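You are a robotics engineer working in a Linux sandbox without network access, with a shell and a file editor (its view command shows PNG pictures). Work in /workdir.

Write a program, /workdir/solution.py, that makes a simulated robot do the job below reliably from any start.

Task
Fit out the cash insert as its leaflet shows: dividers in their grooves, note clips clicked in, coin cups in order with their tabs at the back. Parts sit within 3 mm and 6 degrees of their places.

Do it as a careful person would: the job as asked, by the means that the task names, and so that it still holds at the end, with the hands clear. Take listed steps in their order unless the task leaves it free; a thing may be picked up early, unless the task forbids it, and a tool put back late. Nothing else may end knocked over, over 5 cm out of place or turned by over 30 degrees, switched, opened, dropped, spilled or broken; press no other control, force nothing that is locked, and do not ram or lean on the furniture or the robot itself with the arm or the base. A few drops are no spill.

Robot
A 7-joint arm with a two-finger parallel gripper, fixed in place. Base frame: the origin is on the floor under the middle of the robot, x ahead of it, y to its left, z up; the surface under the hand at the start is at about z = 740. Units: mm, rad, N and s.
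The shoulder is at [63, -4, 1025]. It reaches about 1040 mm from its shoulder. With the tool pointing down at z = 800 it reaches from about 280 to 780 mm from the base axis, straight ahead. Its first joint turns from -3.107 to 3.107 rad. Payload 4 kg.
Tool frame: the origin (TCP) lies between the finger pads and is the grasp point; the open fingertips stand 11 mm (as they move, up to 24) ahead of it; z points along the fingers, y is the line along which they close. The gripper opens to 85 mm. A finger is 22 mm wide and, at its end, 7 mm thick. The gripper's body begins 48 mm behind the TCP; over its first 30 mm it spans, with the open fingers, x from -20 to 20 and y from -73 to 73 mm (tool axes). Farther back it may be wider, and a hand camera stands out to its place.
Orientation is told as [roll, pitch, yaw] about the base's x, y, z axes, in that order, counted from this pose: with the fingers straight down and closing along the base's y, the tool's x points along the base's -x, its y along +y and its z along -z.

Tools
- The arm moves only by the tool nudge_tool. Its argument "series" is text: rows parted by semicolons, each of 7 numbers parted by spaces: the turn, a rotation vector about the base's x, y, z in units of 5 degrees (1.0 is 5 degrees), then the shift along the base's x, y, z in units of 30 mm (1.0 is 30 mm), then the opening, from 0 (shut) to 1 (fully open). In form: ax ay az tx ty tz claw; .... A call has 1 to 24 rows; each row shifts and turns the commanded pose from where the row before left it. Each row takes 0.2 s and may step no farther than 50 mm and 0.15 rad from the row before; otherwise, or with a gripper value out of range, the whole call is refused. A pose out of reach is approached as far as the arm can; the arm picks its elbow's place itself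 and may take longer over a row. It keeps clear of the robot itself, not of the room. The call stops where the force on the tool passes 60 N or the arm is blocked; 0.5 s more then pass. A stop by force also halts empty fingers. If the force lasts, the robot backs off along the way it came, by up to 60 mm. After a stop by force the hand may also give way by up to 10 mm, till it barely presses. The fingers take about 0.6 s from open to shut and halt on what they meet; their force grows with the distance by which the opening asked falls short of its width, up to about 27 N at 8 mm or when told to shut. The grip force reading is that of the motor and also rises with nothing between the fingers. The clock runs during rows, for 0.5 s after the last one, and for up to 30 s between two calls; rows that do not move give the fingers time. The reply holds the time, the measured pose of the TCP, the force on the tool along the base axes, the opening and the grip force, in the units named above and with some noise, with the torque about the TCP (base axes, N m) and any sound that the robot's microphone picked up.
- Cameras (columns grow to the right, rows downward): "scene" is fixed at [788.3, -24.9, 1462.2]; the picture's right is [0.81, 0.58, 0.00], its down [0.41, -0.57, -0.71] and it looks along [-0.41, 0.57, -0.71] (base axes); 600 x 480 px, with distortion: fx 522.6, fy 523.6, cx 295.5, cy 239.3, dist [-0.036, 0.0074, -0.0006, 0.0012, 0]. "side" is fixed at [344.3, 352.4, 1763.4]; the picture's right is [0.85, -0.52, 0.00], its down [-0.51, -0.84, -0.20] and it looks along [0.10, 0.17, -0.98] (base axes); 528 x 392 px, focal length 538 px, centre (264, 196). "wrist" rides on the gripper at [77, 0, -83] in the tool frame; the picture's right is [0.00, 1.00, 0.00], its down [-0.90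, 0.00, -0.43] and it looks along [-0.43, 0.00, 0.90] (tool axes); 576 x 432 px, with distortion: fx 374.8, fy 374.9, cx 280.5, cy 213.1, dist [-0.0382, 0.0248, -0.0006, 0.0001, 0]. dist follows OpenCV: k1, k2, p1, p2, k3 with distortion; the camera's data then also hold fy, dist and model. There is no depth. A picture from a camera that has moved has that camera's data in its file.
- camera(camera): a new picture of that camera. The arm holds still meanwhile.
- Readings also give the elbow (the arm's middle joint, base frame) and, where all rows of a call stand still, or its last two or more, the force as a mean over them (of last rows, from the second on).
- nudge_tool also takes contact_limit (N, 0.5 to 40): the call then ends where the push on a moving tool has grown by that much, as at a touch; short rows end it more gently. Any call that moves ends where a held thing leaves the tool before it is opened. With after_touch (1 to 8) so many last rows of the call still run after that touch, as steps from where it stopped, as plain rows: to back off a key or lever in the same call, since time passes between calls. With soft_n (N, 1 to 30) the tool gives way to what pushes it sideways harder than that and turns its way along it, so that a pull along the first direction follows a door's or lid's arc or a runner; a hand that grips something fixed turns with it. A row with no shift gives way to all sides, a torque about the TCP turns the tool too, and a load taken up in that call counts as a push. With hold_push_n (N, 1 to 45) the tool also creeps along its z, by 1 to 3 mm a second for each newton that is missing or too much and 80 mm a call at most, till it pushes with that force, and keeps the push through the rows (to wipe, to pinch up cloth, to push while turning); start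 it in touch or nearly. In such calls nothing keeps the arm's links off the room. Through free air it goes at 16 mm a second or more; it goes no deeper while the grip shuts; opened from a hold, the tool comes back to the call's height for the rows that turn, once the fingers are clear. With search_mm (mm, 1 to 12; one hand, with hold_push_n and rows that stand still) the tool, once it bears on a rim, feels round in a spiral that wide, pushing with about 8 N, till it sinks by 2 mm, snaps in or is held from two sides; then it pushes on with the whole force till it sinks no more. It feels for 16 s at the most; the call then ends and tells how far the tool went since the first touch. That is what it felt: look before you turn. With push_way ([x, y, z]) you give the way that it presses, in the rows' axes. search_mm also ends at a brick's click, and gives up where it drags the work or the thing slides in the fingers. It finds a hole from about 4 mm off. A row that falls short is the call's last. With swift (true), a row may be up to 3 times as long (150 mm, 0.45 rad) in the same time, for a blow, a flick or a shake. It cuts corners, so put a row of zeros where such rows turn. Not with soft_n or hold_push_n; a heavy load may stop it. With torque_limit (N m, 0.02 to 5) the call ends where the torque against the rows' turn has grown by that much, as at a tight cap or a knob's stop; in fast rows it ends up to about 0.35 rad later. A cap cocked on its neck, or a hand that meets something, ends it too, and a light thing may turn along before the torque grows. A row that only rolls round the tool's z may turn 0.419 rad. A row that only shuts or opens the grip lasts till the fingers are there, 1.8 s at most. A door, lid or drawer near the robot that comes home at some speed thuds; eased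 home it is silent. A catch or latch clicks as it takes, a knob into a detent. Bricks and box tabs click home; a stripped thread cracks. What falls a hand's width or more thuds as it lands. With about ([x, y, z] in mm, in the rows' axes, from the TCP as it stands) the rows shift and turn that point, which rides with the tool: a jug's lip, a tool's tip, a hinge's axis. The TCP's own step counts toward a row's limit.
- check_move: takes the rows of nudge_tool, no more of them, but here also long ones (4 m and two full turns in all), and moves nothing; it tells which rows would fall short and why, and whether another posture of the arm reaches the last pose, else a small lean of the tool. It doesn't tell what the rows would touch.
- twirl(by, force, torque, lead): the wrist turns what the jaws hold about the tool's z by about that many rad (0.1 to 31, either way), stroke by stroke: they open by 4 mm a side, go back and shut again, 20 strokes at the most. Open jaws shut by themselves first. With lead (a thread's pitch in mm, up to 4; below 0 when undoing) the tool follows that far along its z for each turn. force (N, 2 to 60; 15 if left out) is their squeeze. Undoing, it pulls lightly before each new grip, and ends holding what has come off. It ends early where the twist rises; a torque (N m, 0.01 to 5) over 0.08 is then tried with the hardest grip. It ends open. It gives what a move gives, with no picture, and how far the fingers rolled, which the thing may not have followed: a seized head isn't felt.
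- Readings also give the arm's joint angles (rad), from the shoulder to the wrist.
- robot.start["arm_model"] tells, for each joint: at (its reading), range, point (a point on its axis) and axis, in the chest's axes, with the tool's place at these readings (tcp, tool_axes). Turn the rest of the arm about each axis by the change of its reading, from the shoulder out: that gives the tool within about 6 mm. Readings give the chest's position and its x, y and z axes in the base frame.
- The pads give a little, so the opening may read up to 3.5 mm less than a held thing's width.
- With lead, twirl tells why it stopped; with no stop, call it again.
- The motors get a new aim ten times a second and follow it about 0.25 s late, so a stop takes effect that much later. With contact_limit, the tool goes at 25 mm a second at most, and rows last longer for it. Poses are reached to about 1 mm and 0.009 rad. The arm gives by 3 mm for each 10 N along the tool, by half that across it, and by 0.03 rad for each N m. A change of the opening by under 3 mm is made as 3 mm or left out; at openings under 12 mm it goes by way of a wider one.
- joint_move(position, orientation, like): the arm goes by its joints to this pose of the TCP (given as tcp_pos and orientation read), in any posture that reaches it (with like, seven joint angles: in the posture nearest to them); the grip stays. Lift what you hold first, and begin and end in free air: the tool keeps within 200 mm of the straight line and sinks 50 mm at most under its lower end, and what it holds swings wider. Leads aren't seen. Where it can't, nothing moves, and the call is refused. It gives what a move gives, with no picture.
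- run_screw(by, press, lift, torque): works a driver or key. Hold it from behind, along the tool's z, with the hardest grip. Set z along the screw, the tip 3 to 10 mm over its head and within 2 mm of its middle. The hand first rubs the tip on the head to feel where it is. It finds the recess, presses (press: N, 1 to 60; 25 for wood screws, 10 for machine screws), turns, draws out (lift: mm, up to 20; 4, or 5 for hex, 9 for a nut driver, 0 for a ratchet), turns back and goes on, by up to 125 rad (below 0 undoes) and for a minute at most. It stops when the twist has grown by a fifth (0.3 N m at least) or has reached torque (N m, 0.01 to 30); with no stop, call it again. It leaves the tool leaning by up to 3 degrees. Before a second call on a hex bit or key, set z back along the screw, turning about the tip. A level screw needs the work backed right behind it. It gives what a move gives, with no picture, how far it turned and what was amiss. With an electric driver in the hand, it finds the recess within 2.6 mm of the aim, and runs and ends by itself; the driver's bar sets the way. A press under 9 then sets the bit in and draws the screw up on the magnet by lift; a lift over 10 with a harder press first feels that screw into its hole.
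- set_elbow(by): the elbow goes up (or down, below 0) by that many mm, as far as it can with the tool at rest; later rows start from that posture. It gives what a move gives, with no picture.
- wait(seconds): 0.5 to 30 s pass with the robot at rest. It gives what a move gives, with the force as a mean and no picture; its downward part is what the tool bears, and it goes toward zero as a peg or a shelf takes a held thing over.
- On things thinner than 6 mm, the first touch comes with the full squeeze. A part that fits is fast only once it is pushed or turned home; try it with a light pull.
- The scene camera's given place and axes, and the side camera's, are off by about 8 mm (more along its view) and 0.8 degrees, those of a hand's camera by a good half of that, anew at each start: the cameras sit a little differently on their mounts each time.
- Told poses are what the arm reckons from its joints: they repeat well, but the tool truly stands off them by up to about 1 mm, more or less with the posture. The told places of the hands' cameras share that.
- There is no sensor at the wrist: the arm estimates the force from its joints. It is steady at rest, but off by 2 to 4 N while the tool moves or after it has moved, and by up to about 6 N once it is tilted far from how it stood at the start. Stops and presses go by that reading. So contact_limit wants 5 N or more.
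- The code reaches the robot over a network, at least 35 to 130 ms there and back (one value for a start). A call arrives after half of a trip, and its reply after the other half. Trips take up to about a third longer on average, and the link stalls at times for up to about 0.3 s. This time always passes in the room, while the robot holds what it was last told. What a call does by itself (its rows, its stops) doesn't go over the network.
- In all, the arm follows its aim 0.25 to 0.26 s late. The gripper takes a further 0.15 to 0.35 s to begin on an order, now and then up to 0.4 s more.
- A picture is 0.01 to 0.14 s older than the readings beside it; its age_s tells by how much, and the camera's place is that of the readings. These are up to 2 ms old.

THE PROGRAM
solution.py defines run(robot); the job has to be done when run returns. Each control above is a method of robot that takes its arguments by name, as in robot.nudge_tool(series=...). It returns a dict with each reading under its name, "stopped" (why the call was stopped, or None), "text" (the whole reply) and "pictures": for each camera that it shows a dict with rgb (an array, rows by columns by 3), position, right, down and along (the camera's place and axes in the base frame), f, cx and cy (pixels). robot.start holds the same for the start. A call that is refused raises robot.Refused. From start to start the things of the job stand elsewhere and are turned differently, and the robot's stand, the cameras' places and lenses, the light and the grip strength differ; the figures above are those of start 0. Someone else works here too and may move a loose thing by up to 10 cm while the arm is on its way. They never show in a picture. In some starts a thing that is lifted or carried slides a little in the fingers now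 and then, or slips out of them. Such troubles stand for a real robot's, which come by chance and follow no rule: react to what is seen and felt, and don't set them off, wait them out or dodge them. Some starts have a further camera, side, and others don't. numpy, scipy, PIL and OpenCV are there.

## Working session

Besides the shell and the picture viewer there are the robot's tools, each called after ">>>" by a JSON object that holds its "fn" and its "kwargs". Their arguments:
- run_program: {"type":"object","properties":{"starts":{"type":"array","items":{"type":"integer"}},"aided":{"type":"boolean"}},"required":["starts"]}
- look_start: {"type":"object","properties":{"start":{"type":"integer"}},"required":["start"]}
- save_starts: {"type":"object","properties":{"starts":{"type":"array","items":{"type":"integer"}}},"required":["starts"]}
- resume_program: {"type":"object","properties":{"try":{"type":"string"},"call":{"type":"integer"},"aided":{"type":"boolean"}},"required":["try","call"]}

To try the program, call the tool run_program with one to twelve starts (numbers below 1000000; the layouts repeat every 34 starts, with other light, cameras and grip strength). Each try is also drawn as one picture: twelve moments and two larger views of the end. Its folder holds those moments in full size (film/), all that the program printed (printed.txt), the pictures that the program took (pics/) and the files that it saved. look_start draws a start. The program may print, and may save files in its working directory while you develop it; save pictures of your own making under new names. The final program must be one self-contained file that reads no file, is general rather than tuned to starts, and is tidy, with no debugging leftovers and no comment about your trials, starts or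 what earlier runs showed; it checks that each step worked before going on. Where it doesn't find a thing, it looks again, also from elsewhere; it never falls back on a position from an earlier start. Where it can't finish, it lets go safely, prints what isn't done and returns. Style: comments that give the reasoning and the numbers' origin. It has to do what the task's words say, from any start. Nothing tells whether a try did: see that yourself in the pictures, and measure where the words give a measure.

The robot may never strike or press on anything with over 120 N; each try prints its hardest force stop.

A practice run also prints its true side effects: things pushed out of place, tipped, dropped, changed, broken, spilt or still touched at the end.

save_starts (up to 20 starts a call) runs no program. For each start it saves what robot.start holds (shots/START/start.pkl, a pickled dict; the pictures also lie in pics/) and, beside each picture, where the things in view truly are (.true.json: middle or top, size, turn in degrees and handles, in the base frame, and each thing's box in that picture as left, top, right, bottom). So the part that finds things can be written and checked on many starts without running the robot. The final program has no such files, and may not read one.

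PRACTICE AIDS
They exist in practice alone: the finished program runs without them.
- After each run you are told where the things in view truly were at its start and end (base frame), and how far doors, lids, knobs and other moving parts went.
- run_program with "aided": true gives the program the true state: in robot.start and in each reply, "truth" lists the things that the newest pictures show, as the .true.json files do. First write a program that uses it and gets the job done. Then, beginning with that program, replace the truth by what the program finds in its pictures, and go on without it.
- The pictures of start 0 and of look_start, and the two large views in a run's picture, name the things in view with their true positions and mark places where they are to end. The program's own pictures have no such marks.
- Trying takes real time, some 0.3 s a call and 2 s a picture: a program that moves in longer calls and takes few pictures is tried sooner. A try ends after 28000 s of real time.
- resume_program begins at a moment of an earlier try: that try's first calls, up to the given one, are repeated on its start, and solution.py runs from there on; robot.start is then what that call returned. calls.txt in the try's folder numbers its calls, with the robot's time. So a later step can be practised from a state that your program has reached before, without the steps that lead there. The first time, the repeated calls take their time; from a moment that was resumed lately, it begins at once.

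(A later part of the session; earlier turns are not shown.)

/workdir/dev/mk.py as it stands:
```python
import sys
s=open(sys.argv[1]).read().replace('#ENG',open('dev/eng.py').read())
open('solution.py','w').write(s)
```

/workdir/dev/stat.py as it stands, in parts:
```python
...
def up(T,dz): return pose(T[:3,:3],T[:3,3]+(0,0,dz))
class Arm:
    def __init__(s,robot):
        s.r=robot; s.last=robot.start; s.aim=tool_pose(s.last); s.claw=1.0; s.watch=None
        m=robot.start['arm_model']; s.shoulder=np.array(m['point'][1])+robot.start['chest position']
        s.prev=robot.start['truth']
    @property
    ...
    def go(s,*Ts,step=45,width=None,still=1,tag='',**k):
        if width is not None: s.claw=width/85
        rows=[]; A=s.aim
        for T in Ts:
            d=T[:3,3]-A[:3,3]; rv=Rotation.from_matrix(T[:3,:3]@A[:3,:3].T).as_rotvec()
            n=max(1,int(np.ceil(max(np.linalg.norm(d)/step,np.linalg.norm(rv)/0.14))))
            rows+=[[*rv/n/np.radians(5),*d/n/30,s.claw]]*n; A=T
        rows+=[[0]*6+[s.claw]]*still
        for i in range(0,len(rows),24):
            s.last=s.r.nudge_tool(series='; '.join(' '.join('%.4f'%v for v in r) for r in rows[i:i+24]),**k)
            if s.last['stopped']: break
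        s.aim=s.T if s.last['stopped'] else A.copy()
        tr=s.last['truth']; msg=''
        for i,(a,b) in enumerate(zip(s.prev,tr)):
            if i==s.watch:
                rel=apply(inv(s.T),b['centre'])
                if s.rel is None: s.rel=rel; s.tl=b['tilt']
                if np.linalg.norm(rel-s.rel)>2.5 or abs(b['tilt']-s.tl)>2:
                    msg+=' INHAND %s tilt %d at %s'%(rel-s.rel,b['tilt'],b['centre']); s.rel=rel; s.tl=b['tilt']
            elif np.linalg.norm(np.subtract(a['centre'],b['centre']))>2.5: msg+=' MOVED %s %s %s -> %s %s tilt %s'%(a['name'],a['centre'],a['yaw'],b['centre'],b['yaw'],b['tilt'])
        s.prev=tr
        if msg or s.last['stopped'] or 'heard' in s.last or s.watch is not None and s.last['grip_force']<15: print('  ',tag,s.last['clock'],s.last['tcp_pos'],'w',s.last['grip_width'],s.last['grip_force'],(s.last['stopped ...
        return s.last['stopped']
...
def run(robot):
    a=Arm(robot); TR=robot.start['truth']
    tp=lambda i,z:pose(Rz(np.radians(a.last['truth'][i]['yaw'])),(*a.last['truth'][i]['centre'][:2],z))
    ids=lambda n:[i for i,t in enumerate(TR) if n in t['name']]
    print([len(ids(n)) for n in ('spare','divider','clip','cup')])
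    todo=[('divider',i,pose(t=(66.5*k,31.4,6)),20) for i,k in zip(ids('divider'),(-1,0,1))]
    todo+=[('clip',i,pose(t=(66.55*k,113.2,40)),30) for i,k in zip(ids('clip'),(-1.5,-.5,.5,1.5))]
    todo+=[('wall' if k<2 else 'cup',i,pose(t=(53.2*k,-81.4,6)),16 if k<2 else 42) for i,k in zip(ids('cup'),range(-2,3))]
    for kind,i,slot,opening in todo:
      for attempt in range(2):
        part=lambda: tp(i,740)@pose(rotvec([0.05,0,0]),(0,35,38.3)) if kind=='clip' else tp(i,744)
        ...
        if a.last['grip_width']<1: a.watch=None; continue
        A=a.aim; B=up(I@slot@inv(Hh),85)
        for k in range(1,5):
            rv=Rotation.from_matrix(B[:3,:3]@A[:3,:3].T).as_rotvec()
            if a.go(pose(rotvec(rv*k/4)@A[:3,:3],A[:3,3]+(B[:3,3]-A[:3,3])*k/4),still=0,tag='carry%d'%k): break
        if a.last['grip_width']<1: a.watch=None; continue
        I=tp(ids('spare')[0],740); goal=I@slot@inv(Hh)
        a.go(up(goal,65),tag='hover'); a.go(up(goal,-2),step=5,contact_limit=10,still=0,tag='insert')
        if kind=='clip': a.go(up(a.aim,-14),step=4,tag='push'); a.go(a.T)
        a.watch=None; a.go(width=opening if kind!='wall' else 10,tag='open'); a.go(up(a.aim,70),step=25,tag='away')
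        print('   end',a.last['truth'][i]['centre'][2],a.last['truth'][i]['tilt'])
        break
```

```bash
cd /workdir; grep -n "heard" runs/008_start0/printed.txt | sed -e 's/ j \[[^]]*\]//' | cut -c1-120,300-600; for s in 0 1 3 4 5; do echo START $s; sed -e 's/MOVED \(narrow\|cash insert leaflet\)[^M]*//g' runs/009_start$s/printed.txt | grep -v "^   [a-z 0-9]* [0-9.]* \[[^]]*\] w [0-9.]* [0-9.]* *$" | cut -c1-200 | grep -v "^  File\|^    [a~ ]\|Trace"; done; grep -n " 0\.[0-9] *$" runs/009_start*/printed.txt | grep "lift\|carry"
```

```text
91:  go insert t 93.2 [417.94 676.8  805.35] err [0.06 0.1  1.45] F [0.7, 1.0, 2.4] [-0.09, 0.21, 0.03] w 23.9 26.7  {'h
137:  go push t 129.2 [465.33 631.26 813.2 ] err [ 0.57 -0.36  2.9 ] F [-0.1, -0.1, 5.8] [-0.24, 0.28, 0.07] w 23.9 26.9
START 0
[1, 3, 4, 5]
== divider 0.2 0.0
   end 771.0 0
== divider 0.2 29.0
   carry3 46.5 [480.7, 512.8, 863.8] w 3.2 21.7    INHAND [-0.7  0.2  3.9] tilt 0 at [481.0, 514.0, 851.0]
   insert 52.5 [430.3, 551.1, 783.6] w 2.8 22.2 stopped in row 14: the force on the tool changed b  
   end 771.0 0
== divider 0.2 55.1
   end 771.0 0
== clip 0.3 81.7
   carry4 99.9 [416.9, 676.5, 889.8] w 23.9 26.8    INHAND [-1.1  0.2  0.1] tilt 0 at [395.0, 655.0, 857.0]
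   push 106.1 [417.7, 677.0, 806.8] w 23.9 27.1  snap 
   end 774.0 0
== clip 0.25 110.7
   push 135.8 [464.0, 629.0, 806.5] w 23.9 27.0  snap  INHAND [-1.  -0.2  0.1] tilt 0 at [441.0, 608.0, 774.0]
   end 774.0 0
== clip 0.2 140.0
   insert 164.3 [510.4, 582.8, 814.1] w 23.9 26.6 stopped in row 14: the force on the tool changed b  
   open 168.2 [510.0, 582.3, 813.9] w 30.0 0.0    MOVED note clip [487.0, 560.0, 781.0] -46.0 -> [487.0, 560.0, 774.0] -47.0 tilt 3
   end 774.0 3
== clip 0.2 169.7
   carry4 188.3 [556.6, 532.6, 892.0] w 23.9 26.9    INHAND [ 0.  -0.3  3. ] tilt 4 at [534.0, 512.0, 855.0] 
   insert 192.9 [556.7, 533.5, 816.9] w 23.9 26.7 stopped in row 14: the force on the tool changed b   INHAND [ 0.2 -0.9  1.9] tilt 7 at [534.0, 514.0, 778.0] 
   end 777.0 10
== wall 0.2 198.6
    elif np.linalg.norm(np.subtract(a['centre'],b['centre']))>2.5: msg+=' MOVED %s %s %s -> %s %s tilt %s'%(a['name'],a['centre'],a['yaw'],b['centre'],b['yaw'],b['tilt'])
KeyError: 'yaw'
START 1
[1, 3, 4, 5]
== divider 0.2 0.0
   end 771.0 0
== divider 0.2 28.0
   carry3 44.5 [393.8, 502.8, 862.4] w 2.9 23.1    INHAND [-1.3  0.7  6.4] tilt 1 at [394.0, 503.0, 848.0]
   insert 50.1 [326.7, 534.4, 785.3] w 2.9 22.4 stopped in row 14: the force on the tool changed b   
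   end 771.0 0
== divider 0.2 52.7
   end 771.0 0
== clip 0.2 78.4
   carry4 95.4 [304.0, 657.1, 890.2] w 24.0 27.7    INHAND [0.5 0.7 3.5] tilt 4 at [284.0, 635.0, 854.0]
   insert 99.8 [303.8, 657.6, 816.7] w 24.0 28.0 stopped in row 14: the force on the tool changed b  
   open 103.5 [305.1, 657.2, 816.3] w 30.0 0.0    MOVED note clip [285.0, 635.0, 781.0] -42.0 -> [282.0, 635.0, 774.0] -42.0 tilt 3
   end 774.0 3
== clip 0.2 104.9
   down 111.8 [499.2, 348.7, 814.5] w 30.0 0.0 stopped in row 6: the force on the tool changed by  
   insert 127.5 [354.9, 615.5, 825.1] w 24.0 27.7 stopped in row 14: the force on the tool changed b   
   open 131.2 [354.5, 614.6, 825.1] w 30.0 0.0    MOVED note clip [333.0, 591.0, 782.0] -42.0 -> [332.0, 591.0, 774.0] -42.0 tilt 3
   end 774.0 3
== clip 0.2 132.6
   hover 151.2 [402.8, 569.6, 872.3] w 24.0 28.2    INHAND [-0.1  0.5 -0.1] tilt 0 at [382.0, 546.0, 839.0]
   insert 154.8 [402.1, 569.7, 814.2] w 24.0 28.0 stopped in row 14: the force on the tool changed b  
   push 156.3 [402.1, 570.0, 805.8] w 24.0 27.6  snap 
   end 774.0 0
== clip 0.2 160.2
   carry4 177.8 [454.1, 525.8, 892.7] w 24.0 28.1    INHAND [ 0.4 -0.7  0.7] tilt 0 at [432.0, 502.0, 859.0]
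   insert 182.3 [453.4, 526.2, 815.6] w 24.0 27.5 stopped in row 14: the force on the tool changed b  
   open 186.1 [454.4, 526.1, 815.6] w 30.0 0.1    MOVED note clip [432.0, 502.0, 782.0] -42.0 -> [431.0, 502.0, 774.0] -42.0 tilt 3
   end 774.0 3
== wall 0.2 187.4
    elif np.linalg.norm(np.subtract(a['centre'],b['centre']))>2.5: msg+=' MOVED %s %s %s -> %s %s tilt %s'%(a['name'],a['centre'],a['yaw'],b['centre'],b['yaw'],b['tilt'])
KeyError: 'yaw'
START 3
[1, 3, 4, 5]
== divider 0.2 0.0
   insert 23.2 [366.7, 607.2, 810.9] w 2.6 22.3 stopped in row 10: the force on the tool changed b   INHAND [-0.9 -0.1 -0.7] tilt 4 at [367.0, 607.0, 802.0] 
   open 24.3 [367.5, 607.1, 811.5] w 20.1 0.0    MOVED note divider [367.0, 607.0, 802.0] -46.0 -> [365.0, 607.0, 771.0] -46.0 tilt 0 
   end 771.0 0
== divider 0.2 25.7
   grip 33.6 [592.9, 371.9, 778.5] w 2.6 21.4    MOVED note divider [631.0, 345.0, 769.0] -37.0 -> [633.0, 343.0, 769.0] -37.0 tilt 4
   end 771.0 0
== divider 0.2 50.4
   end 771.0 0
== clip 0.3 74.7
    if a.go(pose(rotvec(rv*k/4)@A[:3,:3],A[:3,3]+(B[:3,3]-A[:3,3])*k/4),still=0,tag='carry%d'%k): break
    elif np.linalg.norm(np.subtract(a['centre'],b['centre']))>2.5: msg+=' MOVED %s %s %s -> %s %s tilt %s'%(a['name'],a['centre'],a['yaw'],b['centre'],b['yaw'],b['tilt'])
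KeyError: 'yaw'
START 4
[1, 3, 4, 5]
== divider 0.2 0.0
   insert 26.5 [393.1, 471.3, 806.2] w 2.9 26.0 stopped in row 11: the force on the tool changed b   
   open 27.7 [392.2, 472.2, 805.2] w 20.0 0.0    MOVED note divider [394.0, 472.0, 797.0] -46.0 -> [391.0, 473.0, 771.0] -46.0 tilt 0
   end 771.0 0
== divider 0.2 29.1
   insert 53.1 [435.7, 427.8, 808.6] w 2.9 25.3 stopped in row 10: the force on the tool changed b   INHAND [-0.9  0.3 -1.1] tilt 5 at [436.0, 427.0, 801.0]
   open 54.3 [436.0, 427.9, 808.9] w 20.0 0.1    MOVED note divider [436.0, 427.0, 801.0] -45.0 -> [435.0, 426.0, 786.0] -45.0 tilt 10
   end 786.0 10
== divider 0.2 55.7
   insert 77.7 [484.4, 378.1, 809.1] w 2.9 25.6 stopped in row 10: the force on the tool changed b   INHAND [-1.1 -0.3  0.2] tilt 7 at [483.0, 377.0, 800.0]
   open 79.0 [485.0, 378.1, 809.4] w 20.0 0.0    MOVED note divider [483.0, 377.0, 800.0] -46.0 -> [483.0, 376.0, 787.0] -46.0 tilt 14
   end 787.0 14
== clip 0.2 80.4
   insert 103.0 [424.9, 552.0, 814.9] w 24.1 30.4 stopped in row 14: the force on the tool changed b  
   push 104.6 [424.9, 552.0, 806.8] w 24.1 30.8  snap  INHAND [ 0.2  0.3 -0.1] tilt 0 at [402.0, 529.0, 774.0]
   end 774.0 0
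== clip 0.2 108.5
   insert 131.7 [470.3, 503.1, 814.1] w 24.1 30.6 stopped in row 14: the force on the tool changed b  
   open 135.6 [470.5, 503.2, 814.3] w 30.0 0.1    MOVED note clip [448.0, 481.0, 781.0] -46.0 -> [448.0, 481.0, 774.0] -46.0 tilt 3
   end 774.0 3
== clip 0.2 137.0
   carry4 155.1 [518.5, 456.1, 891.9] w 24.1 30.6    INHAND [ 1.   0.3 -0.4] tilt 0 at [496.0, 434.0, 858.0] 
   insert 159.8 [518.4, 457.9, 816.7] w 24.1 30.6 stopped in row 14: the force on the tool changed b  
   open 164.0 [517.3, 457.6, 816.5] w 30.0 0.0    MOVED note clip [495.0, 434.0, 782.0] -46.0 -> [495.0, 435.0, 777.0] -46.0 tilt 10
   end 777.0 10
== clip 0.2 165.4
   carry4 183.4 [561.6, 407.4, 891.7] w 24.1 30.9    INHAND [ 0.4  0.1 -0.9] tilt 0 at [541.0, 386.0, 859.0]
   insert 188.0 [561.8, 406.2, 814.9] w 24.1 30.8 stopped in row 14: the force on the tool changed b  
   open 191.8 [561.6, 406.5, 815.0] w 30.0 0.1    MOVED note clip [541.0, 385.0, 782.0] -46.0 -> [540.0, 385.0, 774.0] -46.0 tilt 3
   end 774.0 3
== wall 0.2 193.2
    elif np.linalg.norm(np.subtract(a['centre'],b['centre']))>2.5: msg+=' MOVED %s %s %s -> %s %s tilt %s'%(a['name'],a['centre'],a['yaw'],b['centre'],b['yaw'],b['tilt'])
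KeyError: 'yaw'
START 5
[1, 3, 4, 5]
== divider 0.2 0.0
   end 771.0 0
== divider 0.2 28.4
   end 771.0 0
== divider 0.2 55.6
   end 771.0 0
== clip 0.2 81.9
   carry4 101.0 [390.0, 663.2, 888.9] w 23.9 22.9    INHAND [-0.4  0.1 -0.1] tilt 0 at [366.0, 642.0, 857.0] 
   insert 105.8 [389.4, 663.8, 812.6] w 23.9 23.0 stopped in row 14: the force on the tool changed b  
   end 774.0 3
== clip 0.2 111.4
   down 118.7 [556.6, 329.1, 814.2] w 30.0 0.2 stopped in row 6: the force on the tool changed by  
   grip 119.8 [555.9, 328.5, 814.6] w 23.9 22.8    MOVED note clip [558.0, 279.0, 772.0] -50.0 -> [561.0, 277.0, 770.0] -44.0 tilt 3
   carry4 130.3 [432.7, 612.8, 900.3] w 23.9 22.7    INHAND [ 0.8 -0.3  2.5] tilt 1 at [409.0, 592.0, 856.0] 
   push 136.5 [433.1, 613.9, 816.6] w 23.9 22.9  snap 
   end 774.0 0
== clip 0.2 140.2
   carry4 160.1 [475.6, 561.5, 889.9] w 23.9 22.7    INHAND [ 0.2  0.9 -0.6] tilt 0 at [453.0, 541.0, 858.0] 
   insert 164.8 [475.8, 562.0, 813.9] w 23.9 22.8 stopped in row 14: the force on the tool changed b  
   open 168.7 [475.9, 560.9, 813.6] w 30.0 0.2    MOVED note clip [453.0, 542.0, 782.0] -49.0 -> [452.0, 542.0, 774.0] -49.0 tilt 3
   end 774.0 3
== clip 0.2 170.9
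   insert 197.4 [520.8, 512.7, 815.6] w 23.9 23.2 stopped in row 14: the force on the tool changed b  
   open 201.7 [520.6, 512.7, 815.3] w 30.0 0.1    MOVED note clip [497.0, 491.0, 782.0] -49.0 -> [495.0, 492.0, 774.0] -50.0 tilt 3
   end 774.0 3
== wall 0.2 203.9
    elif np.linalg.norm(np.subtract(a['centre'],b['centre']))>2.5: msg+=' MOVED %s %s %s -> %s %s tilt %s'%(a['name'],a['centre'],a['yaw'],b['centre'],b['yaw'],b['tilt'])
KeyError: 'yaw'
runs/009_start5/printed.txt:33:   lift3 185.6 [607.8, 267.2, 873.9] w 23.9 0.3   
```

```bash
cd /workdir; python3 - <<'E'
s=open('dev/stat.py').read()
s=s.replace("#ENG","#ENG\nimport builtins\nLOG=open('log.txt','w')\ndef print(*a): builtins.print(*a,file=LOG,flush=True)\nNAMES=('spare cash insert','note divider','note clip','coin cup')\ndef job(r): return [t for t in r['truth'] if t['name'] in NAMES]")
s=s.replace("s.prev=robot.start['truth']","s.prev=job(robot.start)").replace("tr=s.last['truth']","tr=job(s.last)").replace("TR=robot.start['truth']","TR=job(robot.start)").replace("a.last['truth']","job(a.last)")
s=s.replace("if msg or s.last['stopped'] or","if msg or s.last['stopped'] and tag!='insert' or")
s=s.replace("a.go(up(a.aim,-14),step=4,tag='push')","a.go(up(a.aim,-18),step=4,tag='push')")
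open('dev/stat.py','w').write(s)
E
python3 dev/mk.py dev/stat.py
```

```text
(no output)
```

>>> {"fn": "run_program", "kwargs": {"starts": [0,1,2,3,5,6,7,8,9,10], "aided": true}}

```text
start 0: the program ran to its end; ended at 334 s after 224 calls; force stops 0; side effects: none; picture: runs/010_start0/film.png
truly, at the start (base frame, mm): spare cash insert middle [408.0, 531.0, 760.0], turned -46.0 degrees; note divider middle [594.0, 435.0, 769.0], turned -40.0 degrees; note divider middle [630.0, 404.0, 769.0], turned -40.0 degrees; note divider middle [667.0, 373.0, 769.0], turned -40.0 degrees; coin cup middle [149.0, 680.0, 769.0], turned -45.0 degrees; coin cup middle [292.0, 825.0, 769.0], turned -45.0 degrees; coin cup middle [279.0, 698.0, 769.0], turned -45.0 degrees; coin cup middle [205.0, 624.0, 769.0], turned -45.0 degrees; coin cup middle [222.0, 754.0, 769.0], turned -45.0 degrees; note clip middle [491.0, 332.0, 770.0], turned -40.0 degrees; note clip middle [521.0, 306.0, 770.0], turned -40.0 degrees; note clip middle [552.0, 280.0, 770.0], turned -40.0 degrees; note clip middle [582.0, 254.0, 770.0], turned -40.0 degrees; narrow parts tray middle [579.0, 343.0, 759.0], turned -40.0 degrees
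truly, at the end (base frame, mm): spare cash insert middle [408.0, 531.0, 760.0], turned -46.0 degrees; note divider middle [384.0, 601.0, 771.0], turned -46.0 degrees; note divider middle [431.0, 553.0, 771.0], turned -46.0 degrees; note divider middle [476.0, 505.0, 771.0], turned -46.0 degrees; coin cup middle [275.0, 551.0, 771.0], turned -46.0 degrees; coin cup middle [311.0, 515.0, 771.0], turned -46.0 degrees; coin cup middle [347.0, 476.0, 771.0], turned -46.0 degrees; coin cup middle [385.0, 437.0, 771.0], turned -46.0 degrees; coin cup middle [421.0, 398.0, 771.0], turned -45.0 degrees; note clip middle [395.0, 657.0, 774.0], turned -46.0 degrees; note clip middle [441.0, 609.0, 774.0], turned -46.0 degrees; note clip middle [487.0, 560.0, 774.0], turned -46.0 degrees; note clip middle [532.0, 512.0, 774.0], turned -46.0 degrees; narrow parts tray middle [576.0, 345.0, 759.0], turned -41.0 degrees; cash insert leaflet middle [694.0, 708.0, 873.0], turned -40.0 degrees; narrow parts tray middle [250.0, 726.0, 746.0], turned -45.0 degrees

start 1: the program ran to its end; ended at 323 s after 226 calls; force stops 0; side effects: none; picture: runs/010_start1/film.png
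truly, at the start (base frame, mm): spare cash insert middle [305.0, 511.0, 760.0], turned -42.0 degrees; note divider middle [562.0, 449.0, 769.0], turned -47.0 degrees; note divider middle [595.0, 414.0, 769.0], turned -47.0 degrees; note divider middle [628.0, 379.0, 769.0], turned -47.0 degrees; coin cup middle [48.0, 679.0, 769.0], turned -40.0 degrees; coin cup middle [178.0, 836.0, 769.0], turned -40.0 degrees; coin cup middle [176.0, 708.0, 769.0], turned -40.0 degrees; coin cup middle [110.0, 628.0, 769.0], turned -40.0 degrees; coin cup middle [115.0, 759.0, 769.0], turned -40.0 degrees; note clip middle [448.0, 359.0, 770.0], turned -47.0 degrees; note clip middle [475.0, 330.0, 770.0], turned -47.0 degrees; note clip middle [502.0, 301.0, 770.0], turned -47.0 degrees; note clip middle [529.0, 271.0, 770.0], turned -47.0 degrees; narrow parts tray middle [536.0, 360.0, 759.0], turned -47.0 degrees
truly, at the end (base frame, mm): spare cash insert middle [305.0, 511.0, 760.0], turned -42.0 degrees; note divider middle [277.0, 579.0, 771.0], turned -42.0 degrees; note divider middle [326.0, 535.0, 771.0], turned -42.0 degrees; note divider middle [375.0, 490.0, 771.0], turned -42.0 degrees; coin cup middle [171.0, 522.0, 771.0], turned -42.0 degrees; coin cup middle [211.0, 487.0, 771.0], turned -42.0 degrees; coin cup middle [436.0, 209.0, 773.0], turned -44.0 degrees; coin cup middle [290.0, 414.0, 771.0], turned -42.0 degrees; coin cup middle [115.0, 760.0, 769.0], turned -40.0 degrees; note clip middle [282.0, 635.0, 774.0], turned -42.0 degrees; note clip middle [332.0, 591.0, 774.0], turned -42.0 degrees; note clip middle [381.0, 547.0, 774.0], turned -42.0 degrees; note clip middle [431.0, 503.0, 774.0], turned -42.0 degrees; narrow parts tray middle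 [538.0, 362.0, 759.0], turned -47.0 degrees
truly, parts that move: minus key slides from 0 (shut) to 3 (open) mm: -0 at the start, -0 to -0 on the way, -0 at the end; void key slides from 0 (shut) to 3 (open) mm: -0 at the start, -0 to -0 on the way, -0 at the end

start 2: the program ran to its end; ended at 295 s after 240 calls; force stops 0; side effects: none; picture: runs/010_start2/film.png
truly, at the start (base frame, mm): spare cash insert middle [402.0, 460.0, 760.0], turned -44.0 degrees; note divider middle [604.0, 363.0, 769.0], turned -41.0 degrees; note divider middle [640.0, 332.0, 769.0], turned -41.0 degrees; note divider middle [676.0, 300.0, 769.0], turned -41.0 degrees; coin cup middle [115.0, 586.0, 769.0], turned -45.0 degrees; coin cup middle [258.0, 732.0, 769.0], turned -45.0 degrees; coin cup middle [245.0, 604.0, 769.0], turned -45.0 degrees; coin cup middle [172.0, 530.0, 769.0], turned -45.0 degrees; coin cup middle [188.0, 661.0, 769.0], turned -45.0 degrees; note clip middle [498.0, 262.0, 770.0], turned -42.0 degrees; note clip middle [528.0, 236.0, 770.0], turned -41.0 degrees; note clip middle [558.0, 209.0, 770.0], turned -41.0 degrees; note clip middle [588.0, 183.0, 770.0], turned -41.0 degrees; drawer lock key middle [414.0, -240.0, 828.0], turned to 0.0 degrees (shut 0.0, open 90.0); coin middle [502.0, -264.0, 821.0], turned 81.0 degrees; minus key middle [628.0, -290.0, 927.0], slid to -0.0 (shut 0.0, open 3.0)
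truly, at the end (base frame, mm): spare cash insert middle [402.0, 460.0, 760.0], turned -44.0 degrees; note divider middle [604.0, 363.0, 769.0], turned -41.0 degrees; note divider middle [640.0, 332.0, 769.0], turned -41.0 degrees; note divider middle [676.0, 300.0, 769.0], turned -41.0 degrees; coin cup middle [115.0, 586.0, 769.0], turned -45.0 degrees; coin cup middle [258.0, 732.0, 769.0], turned -45.0 degrees; coin cup middle [245.0, 604.0, 769.0], turned -45.0 degrees; coin cup middle [172.0, 530.0, 769.0], turned -45.0 degrees; coin cup middle [188.0, 661.0, 769.0], turned -45.0 degrees; note clip middle [498.0, 262.0, 770.0], turned -42.0 degrees; note clip middle [528.0, 236.0, 770.0], turned -41.0 degrees; note clip middle [558.0, 209.0, 770.0], turned -41.0 degrees; note clip middle [588.0, 183.0, 770.0], turned -41.0 degrees
truly, parts that move: drawer lock key turns from 0 (shut) to 90 (open) degrees: 0 at the start, 0 to 0 on the way, 0 at the end; minus key slides from 0 (shut) to 3 (open) mm: -0 at the start, -0 to -0 on the way, -0 at the end

start 3: the program ran to its end; ended at 322 s after 224 calls; force stops 0; side effects: none; picture: runs/010_start3/film.png
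truly, at the start (base frame, mm): spare cash insert middle [390.0, 538.0, 760.0], turned -46.0 degrees; note divider middle [554.0, 402.0, 769.0], turned -37.0 degrees; note divider middle [593.0, 374.0, 769.0], turned -37.0 degrees; note divider middle [631.0, 345.0, 769.0], turned -37.0 degrees; coin cup middle [78.0, 677.0, 769.0], turned -45.0 degrees; coin cup middle [223.0, 821.0, 769.0], turned -45.0 degrees; coin cup middle [208.0, 693.0, 769.0], turned -45.0 degrees; coin cup middle [135.0, 620.0, 769.0], turned -45.0 degrees; coin cup middle [152.0, 750.0, 769.0], turned -45.0 degrees; note clip middle [457.0, 293.0, 770.0], turned -37.0 degrees; note clip middle [489.0, 269.0, 770.0], turned -37.0 degrees; note clip middle [521.0, 245.0, 770.0], turned -37.0 degrees; note clip middle [553.0, 221.0, 770.0], turned -37.0 degrees; narrow parts tray middle [545.0, 310.0, 759.0], turned -37.0 degrees
truly, at the end (base frame, mm): spare cash insert middle [390.0, 538.0, 760.0], turned -46.0 degrees; note divider middle [365.0, 607.0, 771.0], turned -46.0 degrees; note divider middle [413.0, 560.0, 771.0], turned -46.0 degrees; note divider middle [459.0, 513.0, 771.0], turned -46.0 degrees; coin cup middle [257.0, 558.0, 771.0], turned -46.0 degrees; coin cup middle [294.0, 520.0, 771.0], turned -46.0 degrees; coin cup middle [331.0, 482.0, 771.0], turned -46.0 degrees; coin cup middle [368.0, 443.0, 771.0], turned -46.0 degrees; coin cup middle [406.0, 403.0, 771.0], turned -46.0 degrees; note clip middle [378.0, 664.0, 777.0], turned -44.0 degrees; note clip middle [422.0, 616.0, 774.0], turned -46.0 degrees; note clip middle [468.0, 568.0, 774.0], turned -46.0 degrees; note clip middle [514.0, 521.0, 774.0], turned -46.0 degrees; narrow parts tray middle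 [546.0, 308.0, 759.0], turned -38.0 degrees; cash insert leaflet middle [574.0, 726.0, 873.0], turned -44.0 degrees; narrow parts tray middle [180.0, 722.0, 746.0], turned -45.0 degrees

start 5: the program ran to its end; ended at 346 s after 224 calls; force stops 0; side effects: none; picture: runs/010_start5/film.png
truly, at the start (base frame, mm): spare cash insert middle [372.0, 517.0, 760.0], turned -49.0 degrees; note divider middle [623.0, 427.0, 769.0], turned -49.0 degrees; note divider middle [654.0, 391.0, 769.0], turned -49.0 degrees; note divider middle [686.0, 354.0, 769.0], turned -49.0 degrees; coin cup middle [74.0, 672.0, 769.0], turned -43.0 degrees; coin cup middle [214.0, 820.0, 769.0], turned -43.0 degrees; coin cup middle [203.0, 693.0, 769.0], turned -43.0 degrees; coin cup middle [132.0, 617.0, 769.0], turned -43.0 degrees; coin cup middle [145.0, 748.0, 769.0], turned -43.0 degrees; note clip middle [505.0, 341.0, 770.0], turned -49.0 degrees; note clip middle [531.0, 311.0, 770.0], turned -49.0 degrees; note clip middle [557.0, 281.0, 770.0], turned -49.0 degrees; note clip middle [583.0, 250.0, 770.0], turned -49.0 degrees; narrow parts tray middle [174.0, 720.0, 746.0], turned -43.0 degrees
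truly, at the end (base frame, mm): spare cash insert middle [372.0, 517.0, 760.0], turned -49.0 degrees; note divider middle [353.0, 588.0, 771.0], turned -49.0 degrees; note divider middle [395.0, 537.0, 771.0], turned -49.0 degrees; note divider middle [440.0, 487.0, 771.0], turned -49.0 degrees; coin cup middle [240.0, 545.0, 771.0], turned -49.0 degrees; coin cup middle [275.0, 505.0, 771.0], turned -49.0 degrees; coin cup middle [310.0, 464.0, 771.0], turned -48.0 degrees; coin cup middle [345.0, 425.0, 771.0], turned -49.0 degrees; coin cup middle [380.0, 383.0, 771.0], turned -48.0 degrees; note clip middle [366.0, 643.0, 774.0], turned -49.0 degrees; note clip middle [409.0, 593.0, 774.0], turned -49.0 degrees; note clip middle [452.0, 542.0, 774.0], turned -49.0 degrees; note clip middle [495.0, 492.0, 774.0], turned -49.0 degrees; narrow parts tray middle [594.0, 336.0, 759.0], turned -49.0 degrees; narrow parts tray middle [174.0, 720.0, 746.0], turned -43.0 degrees; cash insert leaflet middle [631.0, 779.0, 873.0], turned -45.0 degrees

start 6: the program ran to its end; ended at 305 s after 224 calls; force stops 0; side effects: none; picture: runs/010_start6/film.png
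truly, at the start (base frame, mm): spare cash insert middle [393.0, 473.0, 760.0], turned -43.0 degrees; note divider middle [585.0, 351.0, 769.0], turned -40.0 degrees; note divider middle [622.0, 320.0, 769.0], turned -40.0 degrees; note divider middle [659.0, 289.0, 769.0], turned -40.0 degrees; coin cup middle [89.0, 600.0, 769.0], turned -49.0 degrees; coin cup middle [243.0, 734.0, 769.0], turned -49.0 degrees; coin cup middle [220.0, 608.0, 769.0], turned -49.0 degrees; coin cup middle [141.0, 540.0, 769.0], turned -49.0 degrees; coin cup middle [167.0, 668.0, 769.0], turned -49.0 degrees; note clip middle [483.0, 247.0, 770.0], turned -40.0 degrees; note clip middle [513.0, 221.0, 770.0], turned -40.0 degrees; note clip middle [544.0, 195.0, 770.0], turned -40.0 degrees; note clip middle [575.0, 170.0, 770.0], turned -40.0 degrees; narrow parts tray middle [193.0, 638.0, 746.0], turned -49.0 degrees
truly, at the end (base frame, mm): spare cash insert middle [393.0, 473.0, 760.0], turned -43.0 degrees; note divider middle [365.0, 542.0, 771.0], turned -43.0 degrees; note divider middle [414.0, 496.0, 771.0], turned -43.0 degrees; note divider middle [462.0, 451.0, 771.0], turned -43.0 degrees; coin cup middle [259.0, 487.0, 771.0], turned -43.0 degrees; coin cup middle [298.0, 451.0, 771.0], turned -43.0 degrees; coin cup middle [336.0, 414.0, 771.0], turned -43.0 degrees; coin cup middle [375.0, 378.0, 771.0], turned -43.0 degrees; coin cup middle [413.0, 339.0, 783.0], turned -43.0 degrees; note clip middle [372.0, 597.0, 774.0], turned -43.0 degrees; note clip middle [421.0, 552.0, 774.0], turned -43.0 degrees; note clip middle [470.0, 507.0, 774.0], turned -43.0 degrees; note clip middle [521.0, 462.0, 777.0], turned -44.0 degrees; narrow parts tray middle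 [572.0, 258.0, 759.0], turned -40.0 degrees; cash insert leaflet middle [664.0, 681.0, 873.0], turned -49.0 degrees; narrow parts tray middle [194.0, 638.0, 746.0], turned -49.0 degrees

start 7: the program ran to its end; ended at 321 s after 224 calls; force stops 0; side effects: none; picture: runs/010_start7/film.png
truly, at the start (base frame, mm): spare cash insert middle [272.0, 491.0, 760.0], turned -50.0 degrees; note divider middle [488.0, 377.0, 769.0], turned -40.0 degrees; note divider middle [524.0, 346.0, 769.0], turned -40.0 degrees; note divider middle [561.0, 315.0, 769.0], turned -40.0 degrees; coin cup middle [-19.0, 622.0, 769.0], turned -45.0 degrees; coin cup middle [126.0, 765.0, 769.0], turned -45.0 degrees; coin cup middle [111.0, 638.0, 769.0], turned -45.0 degrees; coin cup middle [37.0, 565.0, 769.0], turned -45.0 degrees; coin cup middle [55.0, 695.0, 769.0], turned -45.0 degrees; note clip middle [385.0, 274.0, 770.0], turned -40.0 degrees; note clip middle [415.0, 248.0, 770.0], turned -40.0 degrees; note clip middle [446.0, 222.0, 770.0], turned -40.0 degrees; note clip middle [476.0, 196.0, 770.0], turned -40.0 degrees; narrow parts tray middle [473.0, 285.0, 759.0], turned -40.0 degrees; cash insert leaflet middle [543.0, 640.0, 873.0], turned -48.0 degrees
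truly, at the end (base frame, mm): spare cash insert middle [272.0, 491.0, 760.0], turned -50.0 degrees; note divider middle [253.0, 562.0, 771.0], turned -50.0 degrees; note divider middle [296.0, 512.0, 771.0], turned -50.0 degrees; note divider middle [338.0, 461.0, 771.0], turned -50.0 degrees; coin cup middle [141.0, 521.0, 771.0], turned -50.0 degrees; coin cup middle [177.0, 479.0, 771.0], turned -50.0 degrees; coin cup middle [209.0, 440.0, 771.0], turned -50.0 degrees; coin cup middle [244.0, 400.0, 771.0], turned -50.0 degrees; coin cup middle [277.0, 358.0, 771.0], turned -50.0 degrees; note clip middle [266.0, 617.0, 774.0], turned -50.0 degrees; note clip middle [311.0, 567.0, 777.0], turned -51.0 degrees; note clip middle [352.0, 516.0, 774.0], turned -50.0 degrees; note clip middle [395.0, 465.0, 774.0], turned -50.0 degrees; narrow parts tray middle [475.0, 283.0, 759.0], turned -40.0 degrees; cash insert leaflet middle [543.0, 640.0, 873.0], turned -48.0 degrees; narrow parts tray middle [83.0, 666.0, 746.0], turned -45.0 degrees

start 8: the program ran to its end; ended at 322 s after 224 calls; force stops 0; side effects: none; picture: runs/010_start8/film.png
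truly, at the start (base frame, mm): spare cash insert middle [364.0, 375.0, 760.0], turned -43.0 degrees; note divider middle [602.0, 303.0, 769.0], turned -40.0 degrees; note divider middle [639.0, 272.0, 769.0], turned -40.0 degrees; note divider middle [675.0, 241.0, 769.0], turned -40.0 degrees; coin cup middle [89.0, 543.0, 769.0], turned -47.0 degrees; coin cup middle [237.0, 683.0, 769.0], turned -47.0 degrees; coin cup middle [219.0, 556.0, 769.0], turned -47.0 degrees; coin cup middle [143.0, 485.0, 769.0], turned -47.0 degrees; coin cup middle [164.0, 614.0, 769.0], turned -47.0 degrees; note clip middle [499.0, 199.0, 770.0], turned -40.0 degrees; note clip middle [530.0, 173.0, 770.0], turned -40.0 degrees; note clip middle [561.0, 148.0, 770.0], turned -40.0 degrees; note clip middle [591.0, 122.0, 770.0], turned -40.0 degrees; narrow parts tray middle [587.0, 211.0, 759.0], turned -40.0 degrees; narrow parts tray middle [192.0, 585.0, 746.0], turned -47.0 degrees
truly, at the end (base frame, mm): spare cash insert middle [364.0, 375.0, 760.0], turned -43.0 degrees; note divider middle [337.0, 443.0, 771.0], turned -43.0 degrees; note divider middle [385.0, 397.0, 771.0], turned -43.0 degrees; note divider middle [434.0, 352.0, 771.0], turned -43.0 degrees; coin cup middle [230.0, 389.0, 771.0], turned -43.0 degrees; coin cup middle [269.0, 352.0, 771.0], turned -43.0 degrees; coin cup middle [309.0, 316.0, 771.0], turned -43.0 degrees; coin cup middle [348.0, 279.0, 771.0], turned -43.0 degrees; coin cup middle [385.0, 242.0, 771.0], turned -43.0 degrees; note clip middle [345.0, 499.0, 774.0], turned -43.0 degrees; note clip middle [395.0, 456.0, 777.0], turned -43.0 degrees; note clip middle [441.0, 409.0, 774.0], turned -43.0 degrees; note clip middle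 [489.0, 363.0, 774.0], turned -43.0 degrees; narrow parts tray middle [590.0, 210.0, 759.0], turned -40.0 degrees; narrow parts tray middle [192.0, 585.0, 746.0], turned -47.0 degrees; cash insert leaflet middle [570.0, 654.0, 873.0], turned -51.0 degrees

start 9: the program ran to its end; ended at 317 s after 224 calls; force stops 0; side effects: none; picture: runs/010_start9/film.png
truly, at the start (base frame, mm): spare cash insert middle [381.0, 451.0, 760.0], turned -39.0 degrees; note divider middle [544.0, 315.0, 769.0], turned -41.0 degrees; note divider middle [580.0, 283.0, 769.0], turned -41.0 degrees; note divider middle [617.0, 252.0, 769.0], turned -41.0 degrees; coin cup middle [93.0, 598.0, 769.0], turned -45.0 degrees; coin cup middle [238.0, 743.0, 769.0], turned -45.0 degrees; coin cup middle [223.0, 615.0, 769.0], turned -45.0 degrees; coin cup middle [150.0, 542.0, 769.0], turned -45.0 degrees; coin cup middle [167.0, 672.0, 769.0], turned -45.0 degrees; note clip middle [440.0, 212.0, 770.0], turned -41.0 degrees; note clip middle [470.0, 186.0, 770.0], turned -41.0 degrees; note clip middle [501.0, 160.0, 770.0], turned -41.0 degrees; note clip middle [531.0, 134.0, 770.0], turned -41.0 degrees; narrow parts tray middle [528.0, 223.0, 759.0], turned -41.0 degrees; cash insert leaflet middle [629.0, 612.0, 873.0], turned -47.0 degrees
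truly, at the end (base frame, mm): spare cash insert middle [381.0, 451.0, 760.0], turned -39.0 degrees; note divider middle [349.0, 517.0, 771.0], turned -39.0 degrees; note divider middle [401.0, 476.0, 771.0], turned -39.0 degrees; note divider middle [452.0, 433.0, 771.0], turned -39.0 degrees; coin cup middle [246.0, 457.0, 771.0], turned -39.0 degrees; coin cup middle [288.0, 422.0, 771.0], turned -39.0 degrees; coin cup middle [329.0, 389.0, 771.0], turned -39.0 degrees; coin cup middle [370.0, 355.0, 771.0], turned -39.0 degrees; coin cup middle [410.0, 321.0, 771.0], turned -39.0 degrees; note clip middle [353.0, 574.0, 774.0], turned -39.0 degrees; note clip middle [404.0, 532.0, 774.0], turned -39.0 degrees; note clip middle [455.0, 490.0, 774.0], turned -39.0 degrees; note clip middle [507.0, 448.0, 774.0], turned -39.0 degrees; narrow parts tray middle [529.0, 222.0, 759.0], turned -41.0 degrees; cash insert leaflet middle [629.0, 612.0, 873.0], turned -47.0 degrees; narrow parts tray middle [195.0, 644.0, 746.0], turned -45.0 degrees

start 10: the program ran to its end; ended at 337 s after 230 calls; force stops 0; side effects: none; picture: runs/010_start10/film.png
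truly, at the start (base frame, mm): spare cash insert middle [376.0, 447.0, 760.0], turned -47.0 degrees; note divider middle [642.0, 376.0, 769.0], turned -48.0 degrees; note divider middle [674.0, 340.0, 769.0], turned -48.0 degrees; note divider middle [706.0, 304.0, 769.0], turned -48.0 degrees; coin cup middle [93.0, 613.0, 769.0], turned -42.0 degrees; coin cup middle [230.0, 764.0, 769.0], turned -42.0 degrees; coin cup middle [223.0, 636.0, 769.0], turned -42.0 degrees; coin cup middle [153.0, 559.0, 769.0], turned -42.0 degrees; coin cup middle [163.0, 690.0, 769.0], turned -42.0 degrees; note clip middle [526.0, 288.0, 770.0], turned -48.0 degrees; note clip middle [552.0, 258.0, 770.0], turned -48.0 degrees; note clip middle [579.0, 228.0, 770.0], turned -48.0 degrees; note clip middle [606.0, 198.0, 770.0], turned -48.0 degrees; narrow parts tray middle [614.0, 287.0, 759.0], turned -48.0 degrees
truly, at the end (base frame, mm): spare cash insert middle [376.0, 447.0, 760.0], turned -47.0 degrees; note divider middle [354.0, 517.0, 771.0], turned -47.0 degrees; note divider middle [435.0, 438.0, 765.0], turned -137.0 degrees; note divider middle [443.0, 418.0, 790.0], turned -47.0 degrees; coin cup middle [244.0, 470.0, 782.0], turned -47.0 degrees; coin cup middle [281.0, 431.0, 771.0], turned -48.0 degrees; coin cup middle [317.0, 392.0, 771.0], turned -48.0 degrees; coin cup middle [353.0, 353.0, 771.0], turned -48.0 degrees; coin cup middle [389.0, 314.0, 771.0], turned -47.0 degrees; note clip middle [365.0, 573.0, 774.0], turned -47.0 degrees; note clip middle [410.0, 524.0, 774.0], turned -47.0 degrees; note clip middle [456.0, 476.0, 783.0], turned -47.0 degrees; note clip middle [501.0, 427.0, 774.0], turned -47.0 degrees; narrow parts tray middle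 [616.0, 283.0, 759.0], turned -48.0 degrees; cash insert leaflet middle [662.0, 669.0, 873.0], turned -43.0 degrees; narrow parts tray middle [193.0, 663.0, 746.0], turned -42.0 degrees
```

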